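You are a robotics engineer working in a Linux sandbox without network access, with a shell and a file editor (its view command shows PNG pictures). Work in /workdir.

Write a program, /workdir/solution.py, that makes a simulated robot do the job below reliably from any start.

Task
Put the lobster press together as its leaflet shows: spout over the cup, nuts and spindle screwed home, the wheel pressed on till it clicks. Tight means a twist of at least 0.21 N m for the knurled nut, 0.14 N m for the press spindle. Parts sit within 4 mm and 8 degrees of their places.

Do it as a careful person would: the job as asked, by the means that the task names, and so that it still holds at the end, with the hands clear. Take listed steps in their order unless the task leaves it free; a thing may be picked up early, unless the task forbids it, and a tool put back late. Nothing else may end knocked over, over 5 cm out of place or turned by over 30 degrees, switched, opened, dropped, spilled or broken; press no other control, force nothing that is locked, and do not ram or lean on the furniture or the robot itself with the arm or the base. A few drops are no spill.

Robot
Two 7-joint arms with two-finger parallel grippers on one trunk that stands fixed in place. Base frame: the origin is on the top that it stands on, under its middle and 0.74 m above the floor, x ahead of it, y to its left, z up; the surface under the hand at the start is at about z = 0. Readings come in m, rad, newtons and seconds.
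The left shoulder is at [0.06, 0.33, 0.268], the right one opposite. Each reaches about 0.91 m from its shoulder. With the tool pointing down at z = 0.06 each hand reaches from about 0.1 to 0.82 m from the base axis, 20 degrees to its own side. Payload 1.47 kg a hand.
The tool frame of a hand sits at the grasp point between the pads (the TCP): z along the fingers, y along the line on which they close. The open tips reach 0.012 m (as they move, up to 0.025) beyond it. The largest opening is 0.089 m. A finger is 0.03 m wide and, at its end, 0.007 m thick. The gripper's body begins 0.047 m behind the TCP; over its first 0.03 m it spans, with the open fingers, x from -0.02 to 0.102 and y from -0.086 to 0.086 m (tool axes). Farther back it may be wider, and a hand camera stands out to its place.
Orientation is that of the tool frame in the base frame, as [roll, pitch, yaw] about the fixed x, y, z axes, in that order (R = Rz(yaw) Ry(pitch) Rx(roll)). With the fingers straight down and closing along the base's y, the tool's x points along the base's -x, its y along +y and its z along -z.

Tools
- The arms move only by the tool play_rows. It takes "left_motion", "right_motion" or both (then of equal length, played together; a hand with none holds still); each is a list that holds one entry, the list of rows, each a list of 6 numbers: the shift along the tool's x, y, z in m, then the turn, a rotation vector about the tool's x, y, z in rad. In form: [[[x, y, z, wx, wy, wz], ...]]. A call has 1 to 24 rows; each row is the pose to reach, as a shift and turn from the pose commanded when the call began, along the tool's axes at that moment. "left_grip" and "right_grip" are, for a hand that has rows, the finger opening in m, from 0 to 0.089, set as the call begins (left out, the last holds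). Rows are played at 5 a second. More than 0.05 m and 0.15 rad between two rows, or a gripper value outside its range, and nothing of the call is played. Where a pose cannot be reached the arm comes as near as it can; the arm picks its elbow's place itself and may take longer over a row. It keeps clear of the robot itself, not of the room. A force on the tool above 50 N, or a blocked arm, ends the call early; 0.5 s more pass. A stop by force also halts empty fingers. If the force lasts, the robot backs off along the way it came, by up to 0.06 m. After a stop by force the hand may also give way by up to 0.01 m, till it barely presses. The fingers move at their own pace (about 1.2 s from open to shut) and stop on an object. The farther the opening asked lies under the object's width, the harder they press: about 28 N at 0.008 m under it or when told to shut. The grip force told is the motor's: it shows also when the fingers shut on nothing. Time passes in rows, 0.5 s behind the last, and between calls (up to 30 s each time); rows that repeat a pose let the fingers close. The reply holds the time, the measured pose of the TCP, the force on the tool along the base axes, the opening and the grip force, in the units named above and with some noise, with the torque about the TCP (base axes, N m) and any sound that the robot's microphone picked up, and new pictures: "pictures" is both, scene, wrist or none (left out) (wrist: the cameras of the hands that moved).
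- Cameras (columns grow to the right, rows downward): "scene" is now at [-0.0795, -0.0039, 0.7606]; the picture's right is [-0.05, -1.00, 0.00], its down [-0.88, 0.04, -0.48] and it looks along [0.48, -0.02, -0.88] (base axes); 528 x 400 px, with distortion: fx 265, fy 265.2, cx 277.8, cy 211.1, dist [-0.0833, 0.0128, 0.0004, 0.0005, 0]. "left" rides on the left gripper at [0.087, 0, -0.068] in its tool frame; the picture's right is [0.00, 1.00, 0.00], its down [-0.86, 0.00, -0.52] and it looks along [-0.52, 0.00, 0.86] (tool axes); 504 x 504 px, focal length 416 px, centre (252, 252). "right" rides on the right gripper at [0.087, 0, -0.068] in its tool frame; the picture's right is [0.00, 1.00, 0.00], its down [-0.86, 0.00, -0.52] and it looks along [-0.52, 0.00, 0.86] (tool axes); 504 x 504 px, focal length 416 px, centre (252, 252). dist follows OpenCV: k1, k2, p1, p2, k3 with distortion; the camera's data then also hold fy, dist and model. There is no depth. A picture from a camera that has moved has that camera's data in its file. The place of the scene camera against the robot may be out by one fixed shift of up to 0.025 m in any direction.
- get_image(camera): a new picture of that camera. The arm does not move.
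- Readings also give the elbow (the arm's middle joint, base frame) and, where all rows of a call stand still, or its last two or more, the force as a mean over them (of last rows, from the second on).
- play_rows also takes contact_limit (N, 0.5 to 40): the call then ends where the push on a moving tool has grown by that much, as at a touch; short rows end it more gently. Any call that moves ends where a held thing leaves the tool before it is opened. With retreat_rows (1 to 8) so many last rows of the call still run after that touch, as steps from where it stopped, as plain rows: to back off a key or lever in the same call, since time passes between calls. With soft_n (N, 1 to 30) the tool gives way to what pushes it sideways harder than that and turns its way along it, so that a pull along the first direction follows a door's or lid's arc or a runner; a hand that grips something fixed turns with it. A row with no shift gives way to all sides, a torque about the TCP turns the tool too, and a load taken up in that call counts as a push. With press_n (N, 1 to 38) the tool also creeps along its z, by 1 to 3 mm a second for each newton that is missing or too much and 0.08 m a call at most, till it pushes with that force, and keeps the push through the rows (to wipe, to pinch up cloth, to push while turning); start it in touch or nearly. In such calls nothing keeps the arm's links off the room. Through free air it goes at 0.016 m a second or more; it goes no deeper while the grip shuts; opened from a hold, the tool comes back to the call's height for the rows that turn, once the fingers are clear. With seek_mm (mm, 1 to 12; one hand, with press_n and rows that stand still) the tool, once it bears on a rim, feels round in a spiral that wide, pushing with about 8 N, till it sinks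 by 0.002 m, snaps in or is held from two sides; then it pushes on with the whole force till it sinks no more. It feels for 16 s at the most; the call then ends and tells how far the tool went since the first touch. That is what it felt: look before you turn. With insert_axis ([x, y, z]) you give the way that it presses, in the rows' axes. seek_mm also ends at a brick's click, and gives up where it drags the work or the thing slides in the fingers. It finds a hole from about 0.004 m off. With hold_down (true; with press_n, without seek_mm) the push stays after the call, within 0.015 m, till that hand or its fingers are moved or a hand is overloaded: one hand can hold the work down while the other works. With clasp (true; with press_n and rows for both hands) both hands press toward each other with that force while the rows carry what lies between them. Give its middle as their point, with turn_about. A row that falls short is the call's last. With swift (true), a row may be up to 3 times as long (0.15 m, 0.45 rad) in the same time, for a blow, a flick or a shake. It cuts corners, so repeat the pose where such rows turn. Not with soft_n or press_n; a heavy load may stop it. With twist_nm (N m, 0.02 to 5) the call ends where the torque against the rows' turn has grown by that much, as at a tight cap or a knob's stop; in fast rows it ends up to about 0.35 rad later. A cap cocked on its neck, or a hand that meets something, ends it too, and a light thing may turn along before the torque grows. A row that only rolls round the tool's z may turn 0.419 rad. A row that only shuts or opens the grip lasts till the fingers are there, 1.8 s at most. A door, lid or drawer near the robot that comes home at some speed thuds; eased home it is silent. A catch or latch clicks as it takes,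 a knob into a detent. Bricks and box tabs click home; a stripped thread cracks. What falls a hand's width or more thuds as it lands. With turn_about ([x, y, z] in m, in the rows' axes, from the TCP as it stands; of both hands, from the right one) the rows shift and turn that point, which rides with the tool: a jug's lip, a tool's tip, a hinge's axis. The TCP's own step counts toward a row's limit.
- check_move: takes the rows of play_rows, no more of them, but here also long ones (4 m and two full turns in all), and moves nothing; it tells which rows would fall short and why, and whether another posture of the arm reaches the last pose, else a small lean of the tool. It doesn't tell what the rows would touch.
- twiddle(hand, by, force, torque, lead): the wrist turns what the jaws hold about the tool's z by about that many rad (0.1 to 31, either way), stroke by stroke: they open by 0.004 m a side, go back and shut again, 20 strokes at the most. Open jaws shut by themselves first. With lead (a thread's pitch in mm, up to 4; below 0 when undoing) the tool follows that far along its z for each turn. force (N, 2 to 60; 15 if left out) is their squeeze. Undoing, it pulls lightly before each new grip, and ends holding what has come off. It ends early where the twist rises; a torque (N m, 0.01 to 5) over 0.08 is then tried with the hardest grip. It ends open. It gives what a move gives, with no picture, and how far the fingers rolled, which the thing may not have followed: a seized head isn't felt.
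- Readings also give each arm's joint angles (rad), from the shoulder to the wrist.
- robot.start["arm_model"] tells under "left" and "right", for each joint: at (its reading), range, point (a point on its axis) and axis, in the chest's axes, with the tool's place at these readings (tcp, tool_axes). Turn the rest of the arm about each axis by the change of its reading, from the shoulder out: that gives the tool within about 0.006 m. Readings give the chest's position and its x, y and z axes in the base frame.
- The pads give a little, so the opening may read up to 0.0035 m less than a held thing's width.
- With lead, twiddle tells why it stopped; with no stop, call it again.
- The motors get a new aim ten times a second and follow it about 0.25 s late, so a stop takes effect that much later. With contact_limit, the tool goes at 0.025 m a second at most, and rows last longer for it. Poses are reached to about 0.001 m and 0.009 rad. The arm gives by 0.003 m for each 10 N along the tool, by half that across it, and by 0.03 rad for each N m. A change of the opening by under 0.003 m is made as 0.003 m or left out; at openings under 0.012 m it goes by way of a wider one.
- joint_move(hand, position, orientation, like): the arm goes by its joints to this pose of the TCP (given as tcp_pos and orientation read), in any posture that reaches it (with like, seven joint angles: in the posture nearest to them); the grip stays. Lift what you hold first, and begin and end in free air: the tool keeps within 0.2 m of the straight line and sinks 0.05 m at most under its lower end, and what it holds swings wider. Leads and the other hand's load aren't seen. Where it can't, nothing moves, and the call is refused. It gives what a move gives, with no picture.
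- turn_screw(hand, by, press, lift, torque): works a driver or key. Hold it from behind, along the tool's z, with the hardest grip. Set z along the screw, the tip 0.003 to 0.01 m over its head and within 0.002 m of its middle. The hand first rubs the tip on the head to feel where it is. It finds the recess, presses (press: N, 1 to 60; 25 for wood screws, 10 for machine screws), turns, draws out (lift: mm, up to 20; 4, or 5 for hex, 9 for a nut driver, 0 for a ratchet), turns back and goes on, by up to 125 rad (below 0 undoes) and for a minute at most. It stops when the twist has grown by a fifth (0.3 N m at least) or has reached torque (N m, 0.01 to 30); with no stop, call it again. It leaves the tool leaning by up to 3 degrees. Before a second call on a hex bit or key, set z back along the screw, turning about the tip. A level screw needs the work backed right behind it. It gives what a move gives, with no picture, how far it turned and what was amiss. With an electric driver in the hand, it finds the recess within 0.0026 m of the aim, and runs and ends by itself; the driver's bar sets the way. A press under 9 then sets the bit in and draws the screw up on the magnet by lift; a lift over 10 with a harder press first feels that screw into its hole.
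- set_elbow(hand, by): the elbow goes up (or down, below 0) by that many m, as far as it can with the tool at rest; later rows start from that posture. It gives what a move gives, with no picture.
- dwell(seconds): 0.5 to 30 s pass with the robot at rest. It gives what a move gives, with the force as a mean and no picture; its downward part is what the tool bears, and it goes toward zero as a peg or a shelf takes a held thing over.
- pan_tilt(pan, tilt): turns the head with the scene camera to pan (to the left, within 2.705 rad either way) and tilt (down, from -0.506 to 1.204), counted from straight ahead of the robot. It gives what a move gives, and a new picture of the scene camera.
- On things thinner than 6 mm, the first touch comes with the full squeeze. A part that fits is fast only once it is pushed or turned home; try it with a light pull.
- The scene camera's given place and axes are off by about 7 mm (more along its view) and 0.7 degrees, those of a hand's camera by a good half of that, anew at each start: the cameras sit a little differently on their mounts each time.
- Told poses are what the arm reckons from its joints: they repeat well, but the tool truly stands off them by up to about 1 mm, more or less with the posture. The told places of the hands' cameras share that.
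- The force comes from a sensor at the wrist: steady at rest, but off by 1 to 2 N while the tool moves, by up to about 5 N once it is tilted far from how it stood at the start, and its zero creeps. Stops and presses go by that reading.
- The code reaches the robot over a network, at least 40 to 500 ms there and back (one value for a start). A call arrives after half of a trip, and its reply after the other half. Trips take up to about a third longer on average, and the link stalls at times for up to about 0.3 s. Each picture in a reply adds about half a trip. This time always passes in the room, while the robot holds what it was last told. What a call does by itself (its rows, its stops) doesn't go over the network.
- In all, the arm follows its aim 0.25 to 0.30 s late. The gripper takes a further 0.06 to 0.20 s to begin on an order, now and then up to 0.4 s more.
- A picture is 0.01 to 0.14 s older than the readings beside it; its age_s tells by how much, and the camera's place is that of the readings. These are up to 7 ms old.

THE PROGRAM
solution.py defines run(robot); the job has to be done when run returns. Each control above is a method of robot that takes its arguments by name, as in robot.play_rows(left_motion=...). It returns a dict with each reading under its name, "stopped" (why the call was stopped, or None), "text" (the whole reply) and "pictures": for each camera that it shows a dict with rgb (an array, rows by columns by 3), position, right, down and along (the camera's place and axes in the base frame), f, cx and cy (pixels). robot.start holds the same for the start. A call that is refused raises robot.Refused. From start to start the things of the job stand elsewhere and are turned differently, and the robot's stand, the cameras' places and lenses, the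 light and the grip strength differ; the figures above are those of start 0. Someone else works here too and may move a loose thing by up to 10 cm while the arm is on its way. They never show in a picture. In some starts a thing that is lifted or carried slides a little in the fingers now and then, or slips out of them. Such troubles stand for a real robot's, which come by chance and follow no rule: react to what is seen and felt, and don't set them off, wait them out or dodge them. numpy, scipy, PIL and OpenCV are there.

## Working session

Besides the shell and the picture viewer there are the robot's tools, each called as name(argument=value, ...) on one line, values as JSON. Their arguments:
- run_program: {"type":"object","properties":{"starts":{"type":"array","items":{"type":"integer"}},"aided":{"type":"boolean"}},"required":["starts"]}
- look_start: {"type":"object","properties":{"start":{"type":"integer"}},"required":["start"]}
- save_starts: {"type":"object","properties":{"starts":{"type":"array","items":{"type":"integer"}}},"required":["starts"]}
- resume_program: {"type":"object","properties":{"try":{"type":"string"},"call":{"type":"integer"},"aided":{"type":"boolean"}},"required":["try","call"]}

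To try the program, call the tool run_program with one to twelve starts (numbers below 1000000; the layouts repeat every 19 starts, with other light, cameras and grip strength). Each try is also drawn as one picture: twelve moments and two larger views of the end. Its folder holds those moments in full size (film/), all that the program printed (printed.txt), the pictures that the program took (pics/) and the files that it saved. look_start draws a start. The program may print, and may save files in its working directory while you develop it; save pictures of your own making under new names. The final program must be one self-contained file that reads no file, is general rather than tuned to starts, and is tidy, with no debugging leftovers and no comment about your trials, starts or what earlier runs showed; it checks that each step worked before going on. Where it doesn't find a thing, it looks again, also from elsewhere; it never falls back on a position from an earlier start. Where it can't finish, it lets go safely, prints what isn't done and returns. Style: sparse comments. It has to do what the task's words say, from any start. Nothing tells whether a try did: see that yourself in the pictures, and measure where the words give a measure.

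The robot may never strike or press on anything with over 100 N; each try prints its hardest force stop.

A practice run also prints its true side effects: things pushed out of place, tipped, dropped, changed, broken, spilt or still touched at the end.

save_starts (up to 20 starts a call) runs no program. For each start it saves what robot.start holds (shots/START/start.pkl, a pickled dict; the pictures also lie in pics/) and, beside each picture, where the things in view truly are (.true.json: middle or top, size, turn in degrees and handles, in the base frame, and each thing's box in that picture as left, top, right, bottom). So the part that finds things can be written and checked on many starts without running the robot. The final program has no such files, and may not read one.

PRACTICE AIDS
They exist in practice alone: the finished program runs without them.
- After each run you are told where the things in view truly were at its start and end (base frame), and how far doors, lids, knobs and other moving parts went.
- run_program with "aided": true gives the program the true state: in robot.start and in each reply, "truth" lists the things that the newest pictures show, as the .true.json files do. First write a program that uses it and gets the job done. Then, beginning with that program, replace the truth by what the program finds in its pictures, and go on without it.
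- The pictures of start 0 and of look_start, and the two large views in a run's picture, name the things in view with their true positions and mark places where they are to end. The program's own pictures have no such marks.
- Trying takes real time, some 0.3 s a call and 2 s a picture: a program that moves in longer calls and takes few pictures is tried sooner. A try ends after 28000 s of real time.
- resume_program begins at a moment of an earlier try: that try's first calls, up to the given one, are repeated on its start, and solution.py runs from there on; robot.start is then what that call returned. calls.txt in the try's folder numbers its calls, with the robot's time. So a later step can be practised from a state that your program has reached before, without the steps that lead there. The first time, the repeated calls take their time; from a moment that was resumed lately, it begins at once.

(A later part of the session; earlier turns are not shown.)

```bash
cd /workdir && wc -l src/*.py dev/*.py && cat dev/build.sh && cat dev/ed.py && cat src/a_util.py src/b_shape.py src/b_tparts.py
```

```text
   107 src/a_util.py
   238 src/b_shape.py
    76 src/b_tparts.py
   242 src/c_vision.py
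    98 src/d_kin.py
    90 src/e_world.py
   336 src/f_hand.py
   174 src/f_spot.py
   264 src/g_eyes.py
   199 src/h_grasp.py
   351 src/j_job.py
    11 dev/aid.py
     8 dev/all.py
    40 dev/base0.py
   268 dev/base1.py
    77 dev/bundle.py
    18 dev/data.py
    64 dev/dims.py
     5 dev/ed.py
    78 dev/hooks.py
    49 dev/joint.py
    25 dev/kin0.py
     5 dev/obs11.py
    10 dev/offline.py
    12 dev/p_cal.py
    14 dev/p_close.py
    24 dev/p_phys.py
    24 dev/p_r1.py
    20 dev/p_r2.py
    19 dev/p_self.py
    19 dev/p_survey.py
    73 dev/p_sv2.py
     6 dev/pnp.py
    26 dev/resurvey.py
    85 dev/sim.py
    30 dev/viz.py
  3185 total
#!/bin/bash
# usage: build.sh [extra files]
cd /workdir; cat src/*.py "$@" > solution.py; python -c "import ast;ast.parse(open('solution.py').read())"; wc -l solution.py
def sub(f,a,b,n=1):
    s=open(f).read(); assert s.count(a)>=1,(f,a); open(f,'w').write(s.replace(a,b) if n==0 else s.replace(a,b,n))
def between(f,a,b,new):
    s=open(f).read(); i=s.index(a); j=s.index(b,i) if b else len(s); open(f,'w').write(s[:i]+new+s[j:])
A,B,T,C,D,W,F,S,G,H,J=['/workdir/src/'+n+'.py' for n in 'a_util b_shape b_tparts c_vision d_kin e_world f_hand f_spot g_eyes h_grasp j_job'.split()]
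"""Assembles the lobster press with two arms, guided by the hand cameras and by touch."""
import copy
import itertools
import math
from contextlib import contextmanager, suppress
from functools import cache, cached_property

import cv2
import numpy as np
from scipy.spatial.distance import cdist
from scipy.spatial.transform import Rotation

HANDS = ("left", "right")
UP = np.array([0.0, 0.0, 1.0])
DOWN = np.diag([-1.0, 1.0, -1.0])
MM = 0.001


def vec(*values):
    return np.array(values, float)


def norm(v):
    return np.linalg.norm(v, axis=-1)


def unit(v):
    return v / np.maximum(norm(v)[..., None], 1e-12)


def rot(w):
    return Rotation.from_rotvec(w).as_matrix()


def rotvec(R):
    return Rotation.from_matrix(R).as_rotvec()


def yaw_rot(a):
    return rot(UP * a)


def heading(a):
    return vec(math.cos(a), math.sin(a), 0.0)


def wrap(a):
    return (a + math.pi) % math.tau - math.pi


def angle(a, b):
    return math.atan2(norm(np.cross(a, b)), a @ b)


def swing(a, b):
    """The smallest rotation that takes direction a to direction b."""
    axis = np.cross(a, b)
    if norm(axis) < 1e-9:
        axis = np.cross(a, [0.6, 0.8, 0.0] if abs(a[2]) > 0.5 else UP)
    return rot(unit(axis) * angle(a, b))


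class Pose:
    def __init__(self, p=(0, 0, 0), R=np.eye(3)):
        self.p, self.R = np.array(p, float), np.array(R, float)

    def __matmul__(self, other):
        return Pose(self.p + self.R @ other.p, self.R @ other.R)

    def __call__(self, points):
        return np.asarray(points) @ self.R.T + self.p

    def local(self, points):
        return (np.asarray(points) - self.p) @ self.R

    def inv(self):
        return Pose(-self.p @ self.R, self.R.T)

    def shifted(self, d):
        return Pose(self.p + d, self.R)

    def raised(self, dz):
        return self.shifted(UP * dz)

    def turned(self, R, about=None):
        about = self.p if about is None else about
        return Pose(about + R @ (self.p - about), R @ self.R)

    def toward(self, other, s):
        return Pose(self.p + s * (other.p - self.p), rot(s * rotvec(other.R @ self.R.T)) @ self.R)

    def gap_to(self, other):
        return norm(other.p - self.p), norm(rotvec(other.R @ self.R.T))

    @property
    def axis(self):
        return self.R[:, 2]

    @property
    def yaw(self):
        return math.atan2(self.R[1, 0], self.R[0, 0])


def tool_down(yaw, lean=0.0):
    """Fingers down with the camera facing along yaw; lean swings the tips toward that heading."""
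    return yaw_rot(yaw) @ rot([0, -lean, 0]) @ DOWN


# ---------------------------------------------------------------- shapes (given in mm)

def spaced(points, step):
    """Evenly spread points on a polyline, and its direction at each."""
    points = np.asarray(points, float)
    along = np.r_[0, np.cumsum(norm(np.diff(points, axis=0)))]
    count = max(2, round(along[-1] / step))
    s = (np.arange(count) + 0.5) * along[-1] / count
    piece = np.searchsorted(along, s) - 1
    direction = unit(points[piece + 1] - points[piece])
    return points[piece] + direction * (s - along[piece])[:, None], direction


def hoop(radius, z, x=0.0, y=0.0):
    a = np.linspace(0, math.tau, 121)
    return np.c_[x + radius * np.cos(a), y + radius * np.sin(a), np.full_like(a, z)]


class Lathe:
    """A body of revolution, from its outline as (radius, height), counterclockwise."""
    CELL = 0.25 * MM

    def __init__(self, outline, at=(0, 0, 0), stuff="steel", hole=False):
        self.outline, self.at = np.array(outline, float) * MM, np.array(at, float) * MM
        self.stuff, self.hole = stuff, hole
        self.low = vec(0, self.outline[:, 1].min() - 4 * MM)
        self.high = self.outline.max(0) + 4 * MM

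    @cached_property
    def table(self):
        grid = np.stack(np.meshgrid(*(np.arange(a, b + self.CELL, self.CELL)
                                      for a, b in zip(self.low, self.high)), indexing="ij"), -1)
        nearest, inside = np.full(grid.shape[:2], 9.0), np.zeros(grid.shape[:2], bool)
        for a, b in zip(self.outline, np.roll(self.outline, -1, 0)):
            if a[0] or b[0]:
                s = np.clip((grid - a) @ (b - a) / ((b - a) @ (b - a)), 0, 1)
                nearest = np.minimum(nearest, norm(grid - a - s[..., None] * (b - a)))
            if a[1] != b[1]:
                s = (grid[..., 1] + 1e-7 - a[1]) / (b[1] - a[1])
                inside ^= (s >= 0) & (s < 1) & (grid[..., 0] < a[0] + s * (b[0] - a[0]))
        return np.where(inside, -nearest, nearest)

    def distance(self, points):
        d = points - self.at
        r, z = np.hypot(d[..., 0], d[..., 1]), d[..., 2]
        rc, zc = np.minimum(r, self.high[0]), np.clip(z, self.low[1], self.high[1])
        near = self.table[(rc / self.CELL + 0.5).astype(int), ((zc - self.low[1]) / self.CELL + 0.5).astype(int)]
        return np.where((r > rc) | (z != zc), np.hypot(near, np.hypot(r - rc, z - zc)), near)

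    def flanks(self):
        for a, b in zip(self.outline, np.roll(self.outline, -1, 0)):
            if a[0] or b[0]:
                yield a, b

    def contour(self, eye, step):
        eye = eye - self.at
        reach, bearing = math.hypot(eye[0], eye[1]), math.atan2(eye[1], eye[0])
        for a, b in self.flanks():
            dr, dz = b - a
            if dz < step * 0.8 or reach < 1e-6 or self.hole:
                continue
            c = (a[0] + dr * (eye[2] - a[1]) / dz) / reach
            if abs(c) < 0.97:
                for sign in (-1, 1):
                    out = heading(bearing + sign * math.acos(c))
                    yield spaced([self.at + out * r + UP * z for r, z in (a, b)], step)

    def skin(self, step):
        for a, b in self.flanks():
            for r, z in np.linspace(a, b, 2 + int(norm(b - a) / step))[:-1]:
                yield spaced(hoop(max(r, 1e-4), z), step)[0] + self.at


class Tube:
    hole = False

    def __init__(self, line, radius, stuff="steel"):
        self.line, self.radius, self.stuff = np.array(line, float) * MM, radius * MM, stuff

    def distance(self, points):
        nearest = 9.0
        for a, b in zip(self.line, self.line[1:]):
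            s = np.clip((points - a) @ (b - a) / ((b - a) @ (b - a)), 0, 1)
            nearest = np.minimum(nearest, norm(points - a - s[..., None] * (b - a)))
        return nearest - self.radius

    def contour(self, eye, step):
        middle, along = spaced(self.line, step)
        aside = unit(np.cross(along, eye - middle)) * self.radius
        return (middle + aside, along), (middle - aside, along)

    def skin(self, step):
        middle, along = spaced(self.line, step)
        aside = unit(np.cross(along, UP + 0.01))
        return [middle + self.radius * d for d in (aside, -aside, np.cross(aside, along), np.cross(along, aside))]


class Torus(Tube):
    def __init__(self, major, z, radius, stuff):
        super().__init__(hoop(major, z), radius, stuff)
        self.major, self.z = major * MM, z * MM

    def distance(self, points):
        return np.hypot(norm(points[..., :2]) - self.major, points[..., 2] - self.z) - self.radius


class Block:
    hole = False

    def __init__(self, low, high, stuff="steel", frame=Pose(), rounding=0.0):
        self.low, self.high = np.array(low, float) * MM, np.array(high, float) * MM
        self.stuff, self.frame, self.rounding = stuff, frame, rounding * MM

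    def distance(self, points):
        d = np.abs(self.frame.local(points) - (self.low + self.high) / 2) - (self.high - self.low) / 2 + self.rounding
        return norm(np.maximum(d, 0)) + np.minimum(d.max(-1), 0) - self.rounding

    def corners(self):
        return self.frame([np.where([i & 1, i & 2, i & 4], self.high - self.rounding, self.low + self.rounding)
                           for i in range(8)])

    def lines(self):
        c = self.corners() / MM
        return [c[[i, i | bit]] for i in range(8) for bit in (1, 2, 4) if not i & bit]

    def contour(self, eye, step):
        for line in self.lines() if self.rounding else ():
            for points, along in Tube(line, self.rounding / MM).contour(eye, step):
                if self.distance(points[len(points) // 2]) > -1e-6:
                    yield points, along

    def skin(self, step):
        grid = np.stack(np.meshgrid(*(np.linspace(a, b, 2 + int((b - a) / step))
                                      for a, b in zip(self.low, self.high))), -1).reshape(-1, 3)
        return [self.frame(grid[(np.isclose(grid, self.low) | np.isclose(grid, self.high)).any(1)])]


class Shape:
    """Solids with the sharp edges that show on them. Turning it by `period` about z changes nothing;
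    tipped about x by any of `tips` (degrees) it also lies still. `telltale` picks the edges that must show."""

    def __init__(self, name, solids, lines, period=0.0, step=2.0, tips=(), telltale=None):
        self.name, self.solids, self.period, self.step = name, solids, period, step * MM
        self.tips, self.telltale = tips, telltale
        self.lines = [np.array(line, float) * MM for line in lines]
        self.creases = [spaced(line, self.step) for line in self.lines]
        self.skins = [np.vstack(list(s.skin(2.5 * self.step))) for s in solids if not s.hole]
        self.skin = np.vstack(self.skins)
        thin = slice(None, None, max(1, len(self.skin) // 160))
        self.dots = self.skin[thin]
        self.stuffs = np.repeat([s.stuff for s in solids if not s.hole], [len(s) for s in self.skins])[thin]
        self.middle = (self.skin.min(0) + self.skin.max(0)) / 2
        if period < 4:
            self.middle[:2] = 0
        self.size = norm(self.skin - self.middle).max()
        self.sketches = {}

    def distance(self, points):
        d = np.min([s.distance(points) for s in self.solids if not s.hole], 0)
        for s in self.solids:
            if s.hole:
                d = np.maximum(d, -s.distance(points))
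        return d

    def resting(self, tip, yaw):
        """The pose in which it lies on a level top, its middle over the origin."""
        R = yaw_rot(yaw) @ rot([math.radians(tip), 0, 0])
        return Pose(-R @ self.middle * [1, 1, 0] - UP * (self.skin @ R[2]).min(), R)

    def rests(self, tips, fineness):
        """Resting poses, turned in steps that move no point by more than `fineness`."""
        poses = []
        for tip in tips:
            period = self.period if tip % 180 == 0 or self.period == math.pi else math.tau
            count = max(1, math.ceil(period * self.size / fineness))
            poses += [self.resting(tip, period * i / count) for i in range(count)]
        return poses

    def hides(self, points, eye):
        """Which points this shape covers, seen from the eye (all in its own frame)."""
        way = unit(eye - points)
        near = np.einsum("ij,ij->i", self.middle - points, way)
        half = np.sqrt(np.maximum(self.size ** 2 - norm(self.middle - points) ** 2 + near ** 2, 0))
        first, last = np.maximum(near - half, 0), np.minimum(near + half, norm(eye - points))
        hidden = np.zeros(len(points), bool)
        open_ = np.flatnonzero(last > first)
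        t = first[open_] + 0.8 * MM
        for _ in range(30):
            if not len(open_):
                break
            d = self.distance(points[open_] + t[:, None] * way[open_])
            hidden[open_[d < -0.3 * MM]] = True
            t = t + np.maximum(d, 1.5 * MM)
            keep = (d >= -0.3 * MM) & (t < last[open_])
            open_, t = open_[keep], t[keep]
        return hidden

    def edges(self, eye):
        """Visible edge points and their directions, in the shape's own frame."""
        pieces = self.creases + [piece for s in self.solids for piece in s.contour(eye, self.step)]
        points, along = (np.vstack(x) for x in zip(*pieces))
        seen = ~self.hides(points, eye)
        return points[seen], along[seen]

    def sketch(self, eye):
        """A few of the edges seen from about this direction."""
        key = tuple(np.round(7 * unit(eye - self.middle)).astype(int))
        if key not in self.sketches:
            points, along = self.edges(self.middle + max(0.4, 3.5 * self.size) * unit(vec(*key) + 0.01))
            some = np.linspace(0, len(points) - 1, min(len(points), 72)).astype(int)
            self.sketches[key] = points[some], along[some]
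        return self.sketches[key]


class Thing:
    def __init__(self, shape, pose, score=0.0):
        self.shape, self.pose, self.score = shape, pose, score
        self.close_views = []

    @property
    def middle(self):
        return self.pose(self.shape.middle)

    @property
    def dots(self):
        return self.pose(self.shape.dots)

    @property
    def tilt(self):
        return angle(self.pose.axis, UP)

    def distance(self, points):
        return self.shape.distance(self.pose.local(points))

    def hides(self, points, eye):
        return self.shape.hides(self.pose.local(points), self.pose.local(eye))



# ---------------------------------------------------------------- the press (sizes in mm)

def rings(*pairs, x=0.0, y=0.0):
    return [hoop(r, z, x, y) for r, z in pairs]


def vessel(name, foot, rim, height, stuff, step, spout=()):
    inner, floor = rim - 2.45, (foot - 2.35, 3.8)
    body = Lathe([(0, 0), (foot - 1.6, 0), (foot, 1.6), (rim, height), (inner, height), floor, (0, floor[1])], stuff=stuff)
    edges = rings((rim, height), (inner, height), (foot, 1.6), floor)
    return Shape(name, [body, *spout], edges, math.tau if spout else 0.0, step, (89, 180))


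def make_base():
    solids, lines = [Block((-117.5, -107.5, 0), (61.5, 107.5, 19.9), "dark", rounding=3.6)], []
    for inner, outer, x in ((47.15, 51, 0), (21.4, 25.2, -82)):
        solids.append(Lathe([(inner, 20), (outer, 20), (outer, 25.35), (inner, 25.35)], (x, 0, 0), "brass"))
        lines += rings((inner, 25.35), (outer, 25.35), x=x)
    for side in (-1, 1):
        solids.append(Lathe([(0, 20), (4.75, 20), (4.75, 166.8), (3.8, 167.8), (0, 167.8)], (0, 80 * side, 0)))
        lines += rings((4, 167.8), y=80 * side) + rings((5.6, 20.3), x=-98, y=88 * side)
    return Shape("base", solids, lines, math.tau, 3)


def make_board():
    plate = Block((-109.5, -114.5, 0), (109.5, 114.5, 8), "wood")
    holder = Lathe([(6.5, 8), (12.5, 8), (12.5, 37), (6.5, 37)], (22, 80, 0), "wood")
    pegs = [Lathe([(0, 8), (4.5, 8), (4.5, 24), (0, 24)], (80, y, 0), "wood") for y in (20, 80)]
    return Shape("board", [plate, holder, *pegs], plate.lines() + rings((6.5, 37), (12.5, 37), x=22, y=80), math.tau, 4)


def make_leaflet():
    sheet = Block((0, -210, 0), (1, 210, 297), "paper", Pose(R=rot([0, 0.468, 0])))
    flap = Block((0, -210, 0), (193, 210, 1), "paper")
    return Shape("leaflet", [sheet, flap], [sheet.lines()[i] for i in (1, 2, 6, 9)], math.tau, 8)


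def make_bridge():
    bar = Block((-97.6, -14.7, 0), (97.6, 14.7, 17.7))
    holes = (-80, 5.85), (0, 6.75), (80, 5.85)
    bores = [Lathe([(0, -2), (r, -2), (r, 20), (0, 20)], (x, 0, 0), hole=True) for x, r in holes]
    lines = bar.lines() + [line for x, r in holes for line in rings((r, 17.7), (r, 0), x=x)]
    return Shape("bridge", [bar, *bores], lines, math.pi, 2.5, (90,), lambda points: np.abs(points[:, 1]) < 0.014)


def make_wheel():
    hub = Lathe([(0, 0), (11.9, 0), (11.9, 22), (6, 27), (0, 27)], stuff="brass")
    spokes = [Tube([heading(a) * r + UP * 8.8 for r in (12, 39.5)], 2.5, "brass") for a in np.arange(6) * math.pi / 3]
    rim = Torus(43.9, 8.8, 4.7, "dark")
    return Shape("wheel", [rim, hub, *spokes], rings((11.9, 22), (11.9, 0)), math.pi / 3, 2.5, (160,))


BASE, BOARD, LEAFLET, BRIDGE, WHEEL = make_base(), make_board(), make_leaflet(), make_bridge(), make_wheel()
CUP = vessel("cup", 20.05, 21.3, 30.8, "steel", 2)
POT = vessel("pot", 45.85, 45.85, 65.7, "steel", 3, [Tube([(46, 0, 41.7), (62, 0, 46), (74, 0, 41)], 3.5)])
POT_BODY = vessel("pot", 45.85, 45.85, 65.7, "steel", 3)
BASKET = vessel("basket", 41, 41, 81.8, "copper", 3)
RAM = Shape("ram", [Lathe([(0, 0), (35.3, 0), (36.3, 1), (36.3, 6), (8.9, 10), (8.9, 79), (14, 79), (14, 95.7),
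                           (12.5, 97.2), (0, 97.2)])],
            rings((36.3, 0.7), (36.3, 6), (14, 79), (12.5, 97.2)), step=2.5, tips=(104, 180))
FOOT = Shape("foot", [Lathe([(6.5, 0), (15, 0), (15.8, 1), (15.8, 17), (15, 18), (6.6, 18), (5.6, 17), (5.6, 1)],
                            stuff="brass")],
             rings((15, 18), (6.6, 18), (15.8, 17), (15.8, 1), (15, 0), (6.6, 0)), step=1.5, tips=(90,))
COLUMN = Shape("column", [Lathe([(6.6, 0), (11.5, 0), (11.5, 6), (10.5, 7), (10.5, 93), (11.5, 94), (11.5, 99.8),
                                 (6.6, 99.8), (5.5, 98.6), (5.5, 1.2)])],
               rings((11.5, 0), (11.5, 99.8), (6.6, 0), (6.6, 99.8), (5.5, 98.6), (5.5, 1.2)), tips=(90,))
NUT = Shape("nut", [Lathe([(5.2, 0), (11.2, 0), (14.4, 2.9), (14.4, 16), (9.5, 20), (5, 24), (0, 25), (0, 14), (5.2, 14)],
                          stuff="brass")], rings((14.4, 2.9), (14.4, 16), (5.2, 0)), step=1.5, tips=(90, 140),
            telltale=lambda points: (norm(points[:, :2]) < 0.006) & (points[:, 2] < 0.001))
SPINDLE = Shape("spindle", [Lathe([(0, 0), (4.2, 0), (5.9, 3), (5.9, 28.2), (0, 28.2)]),
                            Lathe([(0, 28.2), (13.7, 28.2), (13.7, 42.4), (0, 42.4)], stuff="brass"),
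                            Lathe([(0, 42.4), (4.85, 42.4), (4.85, 56.7), (3.7, 57.7), (0, 57.7)])],
                rings((4.2, 0), (13.7, 28.2), (13.7, 42.4), (3.7, 57.7)), step=1.5, tips=(74, 90, 122, 180))
KIT = {BASKET: 1, WHEEL: 1, POT: 1, BRIDGE: 1, RAM: 1, COLUMN: 2, SPINDLE: 1, FOOT: 2, NUT: 2, CUP: 1}
```

```bash
cd /workdir && cat src/j_job.py
```

```text
# ---------------------------------------------------------------- the job

THREAD_PITCH, THREAD_LENGTH = 1.5, 9.3 * MM


class Step:
    """A part's place on the base (mm). It starts to engage `lead` above where it rests before it is made fast."""

    def __init__(self, shape, place, lead, yaw=0.0, torque=0.0):
        self.shape, self.lead, self.torque = shape, lead * MM, torque
        self.place = Pose(vec(*place) * MM, yaw_rot(yaw))
        self.rest = self.place.raised(THREAD_LENGTH if torque else 1.2 * MM if shape is WHEEL else 0.0)


STEPS = [Step(CUP, (-82, 0, 20), 5.5), Step(POT, (0, 0, 20), 5.5, math.pi), Step(BASKET, (0, 0, 24), 62),
         Step(RAM, (0, 0, 28), 78),
         *(Step(FOOT, (0, y, 20), 148) for y in (80, -80)),
         *(Step(COLUMN, (0, y, 38), 130) for y in (80, -80)),
         Step(BRIDGE, (0, 0, 138), 30, math.pi / 2),
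         *(Step(NUT, (0, y, 156), 3, torque=0.31) for y in (80, -80)),
         Step(SPINDLE, (0, 0, 127.8), 19, torque=0.21), Step(WHEEL, (0, 0, 170.2), 14.5, math.pi / 2)]


def aligned(hand, goal):
    """The tool pose, near the present one, that puts the held part at the goal."""
    now, period = hand.pose @ hand.held.pose, hand.held.shape.period
    R = swing(now.axis, goal.axis)
    if period:
        turn = rotvec(goal.R @ (R @ now.R).T) @ goal.axis
        R = rot(goal.axis * ((turn + period / 2) % period - period / 2)) @ R
    return Pose(goal.p, R @ now.R) @ hand.held.pose.inv()


class Job:
    def __init__(self, robot):
        self.link, self.world = Link(robot), World()
        self.hands = [Hand(name, self.link, self.world) for name in HANDS]
        self.hands[0].other, self.hands[1].other = self.hands[1], self.hands[0]
        self.eyes, self.planner = Eyes(self.link, self.world, self.hands), Planner(self.world, self.hands)
        self.lost, self.seated, self.done = [], {}, []

    def survey(self):
        self.eyes.find_press()
        views = [view for hand in self.hands for view in self.eyes.calibrate(hand)]
        self.eyes.search(self.world.base.pose.p, 0.5, views)

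    def choose(self, step):
        """A plan that takes a part to its place, or else to a handier spot."""
        world, shape = self.world, step.shape
        if not any(t.shape is shape for t in world.loose):
            world.loose = [t for t in world.loose if not (shape in SMALL_BRASS and t.shape in SMALL_BRASS)]
            self.eyes.search(world.base.pose.p, 0.6, upset=[shape], limit=24)
        parts, best = [t for t in world.loose if t.shape is shape], None
        if not parts:
            raise Setback("is not in sight")
        for part in parts:
            best = self.planner.plan(part, world.base.pose @ step.rest, step.lead, best.cost if best else 9.0) or best
        if best is not None:
            return best, True
        for part in parts:
            best = self.planner.staging(part, world.base.pose @ step.rest, step.lead) or self.planner.unblocking(part)
            if best is not None:
                return best, False
        self.planner.failed.clear()
        world.loose.remove(parts[0])
        raise Lost(shape, parts[0].middle, "can't be grasped where it seems to be")

    def approach(self, plan):
        """Brings the open fingers round the part, measuring it on the way."""
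        hand, part, planned = plan.hand, plan.part, plan.tool
        hand.other.park()
        hand.travel(backed(planned, 0.11), [backed(planned, 0.03), planned], grip=plan.opening)
        for distance in (0.04, 0.012):
            if not self.eyes.confirm(part, hand.look()):
                self.world.loose.remove(part)
                raise Lost(part.shape, part.middle, "is no longer where it was")
            shift, turn = planned.gap_to(plan.tool)
            if shift > 0.012 or turn > 0.2 or self.planner.finger_room(plan.tool, plan.opening, part) < 0:
                raise Moved("lies otherwise than it seemed")
            if hand.move(backed(plan.tool, distance), step=0.012, contact_limit=6):
                raise Setback("the hand met something")
        if hand.move(plan.tool, step=0.004, contact_limit=5) and hand.pose.gap_to(plan.tool)[0] > 0.003:
            raise Setback("the fingers met something")

    def take(self, plan):
        hand, part = plan.hand, plan.part
        try:
            self.approach(plan)
            hand.grip(0.0)
            note(hand, "gripped", plan.tool)
            if abs(hand.gap - plan.grasp.width) > 0.003:
                hand.grip(plan.opening)
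                raise Setback("the fingers missed it")
        except Setback as trouble:
            if not isinstance(trouble, (Lost, Moved)):
                self.planner.failed.append((hand, plan.tool))
                part.close_views = []
            if hand.pose.gap_to(plan.tool)[0] < 0.08:
                hand.move(backed(hand.pose, 0.07), step=0.02)
            raise
        held, planned = hand.pose.inv() @ part.pose, plan.tool.inv() @ part.pose
        held.p[1] = planned.p[1]
        hand.held, hand.pinch = Thing(part.shape, held), hand.gap
        self.world.loose.remove(part)
        hand.lift()

    def bring(self, hand, goal, lead, end, opening):
        """Holds the part just above the goal; gives the tool pose that will set it there."""
        hand.travel(end.raised(lead + HOVER), [end])
        self.eyes.check_hold(hand)
        end = aligned(hand, goal)
        if self.planner.finger_room(end, opening) < -0.001:
            raise Setback("has slid too far in the fingers")
        way = glide(hand.pose, end.raised(lead + 0.01)) + glide(end.raised(lead + 0.01), end)
        if len(hand.arm.follow(hand.q, way)) <= len(way):
            hand.travel(end.raised(lead + HOVER), [end])
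        hand.move(end.raised(lead + 0.012))
        hand.settle(end.raised(lead + 0.004))
        return end

    def slide_on(self, hand, lead, end):
        """Lowers the held part into its place; False if it stays on the rim."""
        def above():
            return hand.pose.p[2] - end.p[2]

        rim = max(lead - 0.0035, 0.003)
        hand.sink(end.p[2] + max(lead - 0.01, -0.004), 0.002, 6)
        note(hand, "entered", end)
        if above() > rim and lead > 0.004:
            hand.seek(8, 3)
            note(hand, "sought", end)
        if above() > rim + (0.002 if lead < 0.004 else 0):
            return False
        for _ in range(4 if lead > 0.006 else 0):
            if above() > 0.008:
                hand.sink(end.p[2] + 0.005, 0.005, 9)
            if above() < 0.008:
                hand.sink(end.p[2] - 0.004, 0.002, 6)
            note(hand, "slid", end)
            if above() < 0.003:
                break
            hand.relax()
        return above() < max(0.003, lead - 0.03)

    def let_go(self, hand, opening):
        hand.held = None
        hand.grip(opening)
        hand.move(backed(hand.pose, 0.075), step=0.02)

    def set_down(self, hand, goal, end, opening):
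        shape = hand.held.shape
        end = self.bring(hand, goal, 0.0, end, opening)
        hand.sink(end.p[2] - 0.006, 0.002, 4)
        self.let_go(hand, opening)
        self.world.loose.append(Thing(shape, goal))

    def put_aside(self, hand):
        """Sets the held part down on a free spot: as it rests well, or failing that as it hangs."""
        shape, planner = hand.held.shape, self.planner
        grasp = Grasp(0.0, hand.held.pose.inv(), hand.pinch, spins_of(shape))
        hand.other.park()
        for goal in itertools.chain(*planner.rests(hand, shape)):
            leave = planner.easiest(hand, planner.stances(shape, goal, grasp), hand.pose, hand.other.body(), lead=0.0)[1]
            if leave is not None:
                return self.set_down(hand, goal, grasp.on(goal, leave[0]), leave[1])
        self.lay_down(hand)

    def lay_down(self, hand):
        shape, opening = hand.held.shape, hand.pinch + 0.014
        for spot, yaw in itertools.product(self.planner.free_spots(hand, shape), (0, 1.5, -1.5, 3)):
            end = Pose(spot, tool_down(hand.pose.yaw + math.pi + yaw))
            end = end.raised(spot[2] - hand.outline().at(end).lowest()[0])
            if any(hand.arrivals([end.raised(0.06), end])):
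                hand.travel(end.raised(0.06), [end])
                hand.sink(end.p[2] - 0.01, 0.003, 4)
                self.let_go(hand, opening)
                self.lost.append(Lost(shape, spot, "was laid down"))
                return
        raise Setback("can't be put down")

    def shift(self, plan):
        self.take(plan)
        self.set_down(plan.hand, plan.goal, plan.grasp.on(plan.goal, plan.end_spin), plan.release)

    def boxed_in(self):
        """The parts that the hands will hardly get at once the parts before them are on the press."""
        for i, step in enumerate(STEPS):
            placed = [Thing(s.shape, self.world.base.pose @ s.place) for s in STEPS[:i]]
            loose = [t for t in self.world.loose if any(t.shape is s.shape for s in STEPS[i:])]
            for part in loose:
                near = part.shape is step.shape and placed and self.world.base.distance(part.middle[None])[0] < 0.16
                if near and not any(self.planner.imagining(loose, placed).options(part.shape, part.pose, part, 1.1)):
                    yield part

    def make_room(self):
        for _ in range(6):
            with self.recovering("part beside the press"):
                self.tidy_up()
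                plans = (self.planner.staging(part) or self.planner.unblocking(part) for part in self.boxed_in())
                plan = next(filter(None, plans), None)
                if plan is None:
                    return
                log("== early", plan.part.shape.name, plan.hand.name, plan.cost, plan.goal.p, "#", _c[0]); snap(self)
                self.shift(plan)

    def put(self, step):
        plan, direct = self.choose(step)
        hand = plan.hand
        log("==", step.shape.name, hand.name, "cost", plan.cost, "lean", angle(plan.grasp.tool.axis, -UP), direct, "#", _c[0]); snap(self)
        if not direct:
            self.shift(plan)
            raise Moved(f"the {plan.part.shape.name} had to be set down elsewhere first")
        self.take(plan)
        goal = hand.site @ step.rest
        end = plan.grasp.on(goal, plan.end_spin)
        try:
            for tries_left in (2, 1, 0):
                end = self.bring(hand, goal, step.lead, end, plan.release)
                if self.slide_on(hand, step.lead, end):
                    break
                hand.move(hand.pose.raised(end.p[2] + step.lead + 0.02 - hand.pose.p[2]), step=0.012)
                if not tries_left:
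                    raise Setback("doesn't go into its place")
        except Setback as trouble:
            if not isinstance(trouble, Lost):
                self.planner.failed.append((hand, end))
            raise
        self.let_go(hand, plan.release)
        self.accept(hand, step)

    def accept(self, hand, step):
        found, goal = self.eyes.inspect(hand, step.shape, step.rest), hand.site @ step.rest
        shift, turn = found.pose.gap_to(goal)
        if found.score < 0.45:
            raise Lost(step.shape, goal.p, "doesn't show in its place")
        if shift > 0.0032 or turn > 0.09:
            self.world.loose.append(found)
            raise Moved("doesn't sit right")
        self.seated[step] = Thing(step.shape, self.world.base.pose @ step.rest)
        self.world.placed.append(self.seated[step])

    def reach_over(self, part, tool_in_part, opening):
        """Brings a hand, pointing straight down, to a part that is on the press."""
        grasp = Grasp(0.0, tool_in_part, opening, np.arange(24) * math.tau / 24)
        stances = [(0.0, grasp.on(part.pose, spin), spin, opening) for spin in grasp.spins]
        rated = [(*self.planner.easiest(h, stances, h.pose, h.other.parked_body()), h) for h in self.hands]
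        _, stance, hand = min(rated, key=lambda r: r[0] + 0.6 * r[2].parked)
        if stance is None:
            raise Setback("is out of reach")
        tool = grasp.on(hand.site @ self.world.base.pose.inv() @ part.pose, stance[0])
        self.planner.failed.append((hand, tool))
        hand.other.park()
        hand.travel(tool.raised(0.04), [tool], grip=opening)
        hand.settle(tool.raised(0.018))
        return hand, tool

    def screw_home(self, step):
        part = self.seated[step]
        _, point, width, past = SCREW_HOLDS[step.shape]
        grip = Pose(vec(*point) * MM + UP * (tip_depth(width * MM) - past * MM), DOWN)
        hand, tool = self.reach_over(part, grip, (width + 14) * MM)
        home = (hand.site @ step.place @ grip).p
        hand.sink(tool.p[2], 0.004, 6)
        tight = 0
        for _ in range(7):
            reply = self.link.call("twiddle", hand=hand.name, by=15.0, lead=THREAD_PITCH, torque=step.torque)
            note(hand, "twiddle", Pose(home, tool.R))
            tight = tight + 1 if "torque" in (reply.get("stopped") or "") else 0
            if tight == 2:
                break
            pose = hand.pose
            hand.settle(Pose((*home[:2], max(home[2], pose.p[2])), swing(pose.axis, -UP) @ pose.R))
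        hand.move(hand.pose.raised(0.06), step=0.02, grip=0.07)
        found = self.eyes.inspect(hand, step.shape, step.place)
        if tight < 2 or found.pose.gap_to(hand.site @ step.place)[0] > 0.003:
            raise Setback("isn't screwed home")
        part.pose = self.world.base.pose @ step.place

    def press_home(self, step):
        """Pushes on the hub with the shut fingers until it clicks."""
        part, quiet = self.seated[step], self.seated[step].quiet
        hand, tool = self.reach_over(part, Pose(UP * (0.027 + tip_depth(0)), DOWN), 0.0)
        hand.sink(tool.p[2] - 0.005, 0.002, 4)
        for force in (20, 30, 38):
            if not any(word in " ".join(self.link.sounds[quiet:]) for word in ("snap", "click")):
                hand.play([hand.pose] * 10, press_n=force)
                note(hand, f"press {force}", tool)
        hand.move(hand.pose.raised(0.06), step=0.02)
        if not any(word in " ".join(self.link.sounds[quiet:]) for word in ("snap", "click")):
            raise Setback("hasn't clicked")

    def tidy_up(self):
        """Puts down what a hand still holds and looks for what went astray."""
        for hand in self.hands:
            if hand.held is not None:
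                self.put_aside(hand)
        while self.lost:
            lost = self.lost.pop()
            self.eyes.search(lost.near, 0.12, upset=[lost.shape], limit=12)

    @contextmanager
    def recovering(self, name):
        try:
            yield
        except Setback as trouble:
            if isinstance(trouble, Lost):
                name = trouble.shape.name
                self.lost.append(trouble)
            print(f"The {name}: {trouble}.")

    def carry_out(self, step):
        self.planner.failed.clear()
        for _ in range(14):
            with self.recovering(step.shape.name):
                self.tidy_up()
                quiet = len(self.link.sounds)
                if step not in self.seated:
                    self.put(step)
                    self.seated[step].quiet = quiet
                if step.torque:
                    self.screw_home(step)
                elif step.shape is WHEEL:
                    self.press_home(step)
                self.done.append(step)
                return
        raise Setback(f"the {step.shape.name} could not be put in place")

    def withdraw(self):
        for hand in self.hands:
            with suppress(Setback):
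                if hand.held is not None:
                    self.put_aside(hand)
            with suppress(Setback):
                if self.world.base is not None:
                    hand.park()


def run(robot):
    job = Job(robot)
    try:
        job.survey()
        job.make_room()
        for step in STEPS:
            job.carry_out(step)
    except Setback as trouble:
        print(f"Giving up: {trouble}.")
    job.withdraw()
    left = [step.shape.name for step in STEPS if step not in job.done]
    print("Not done: " + ", ".join(left) + "." if left else "The press is put together.")
```

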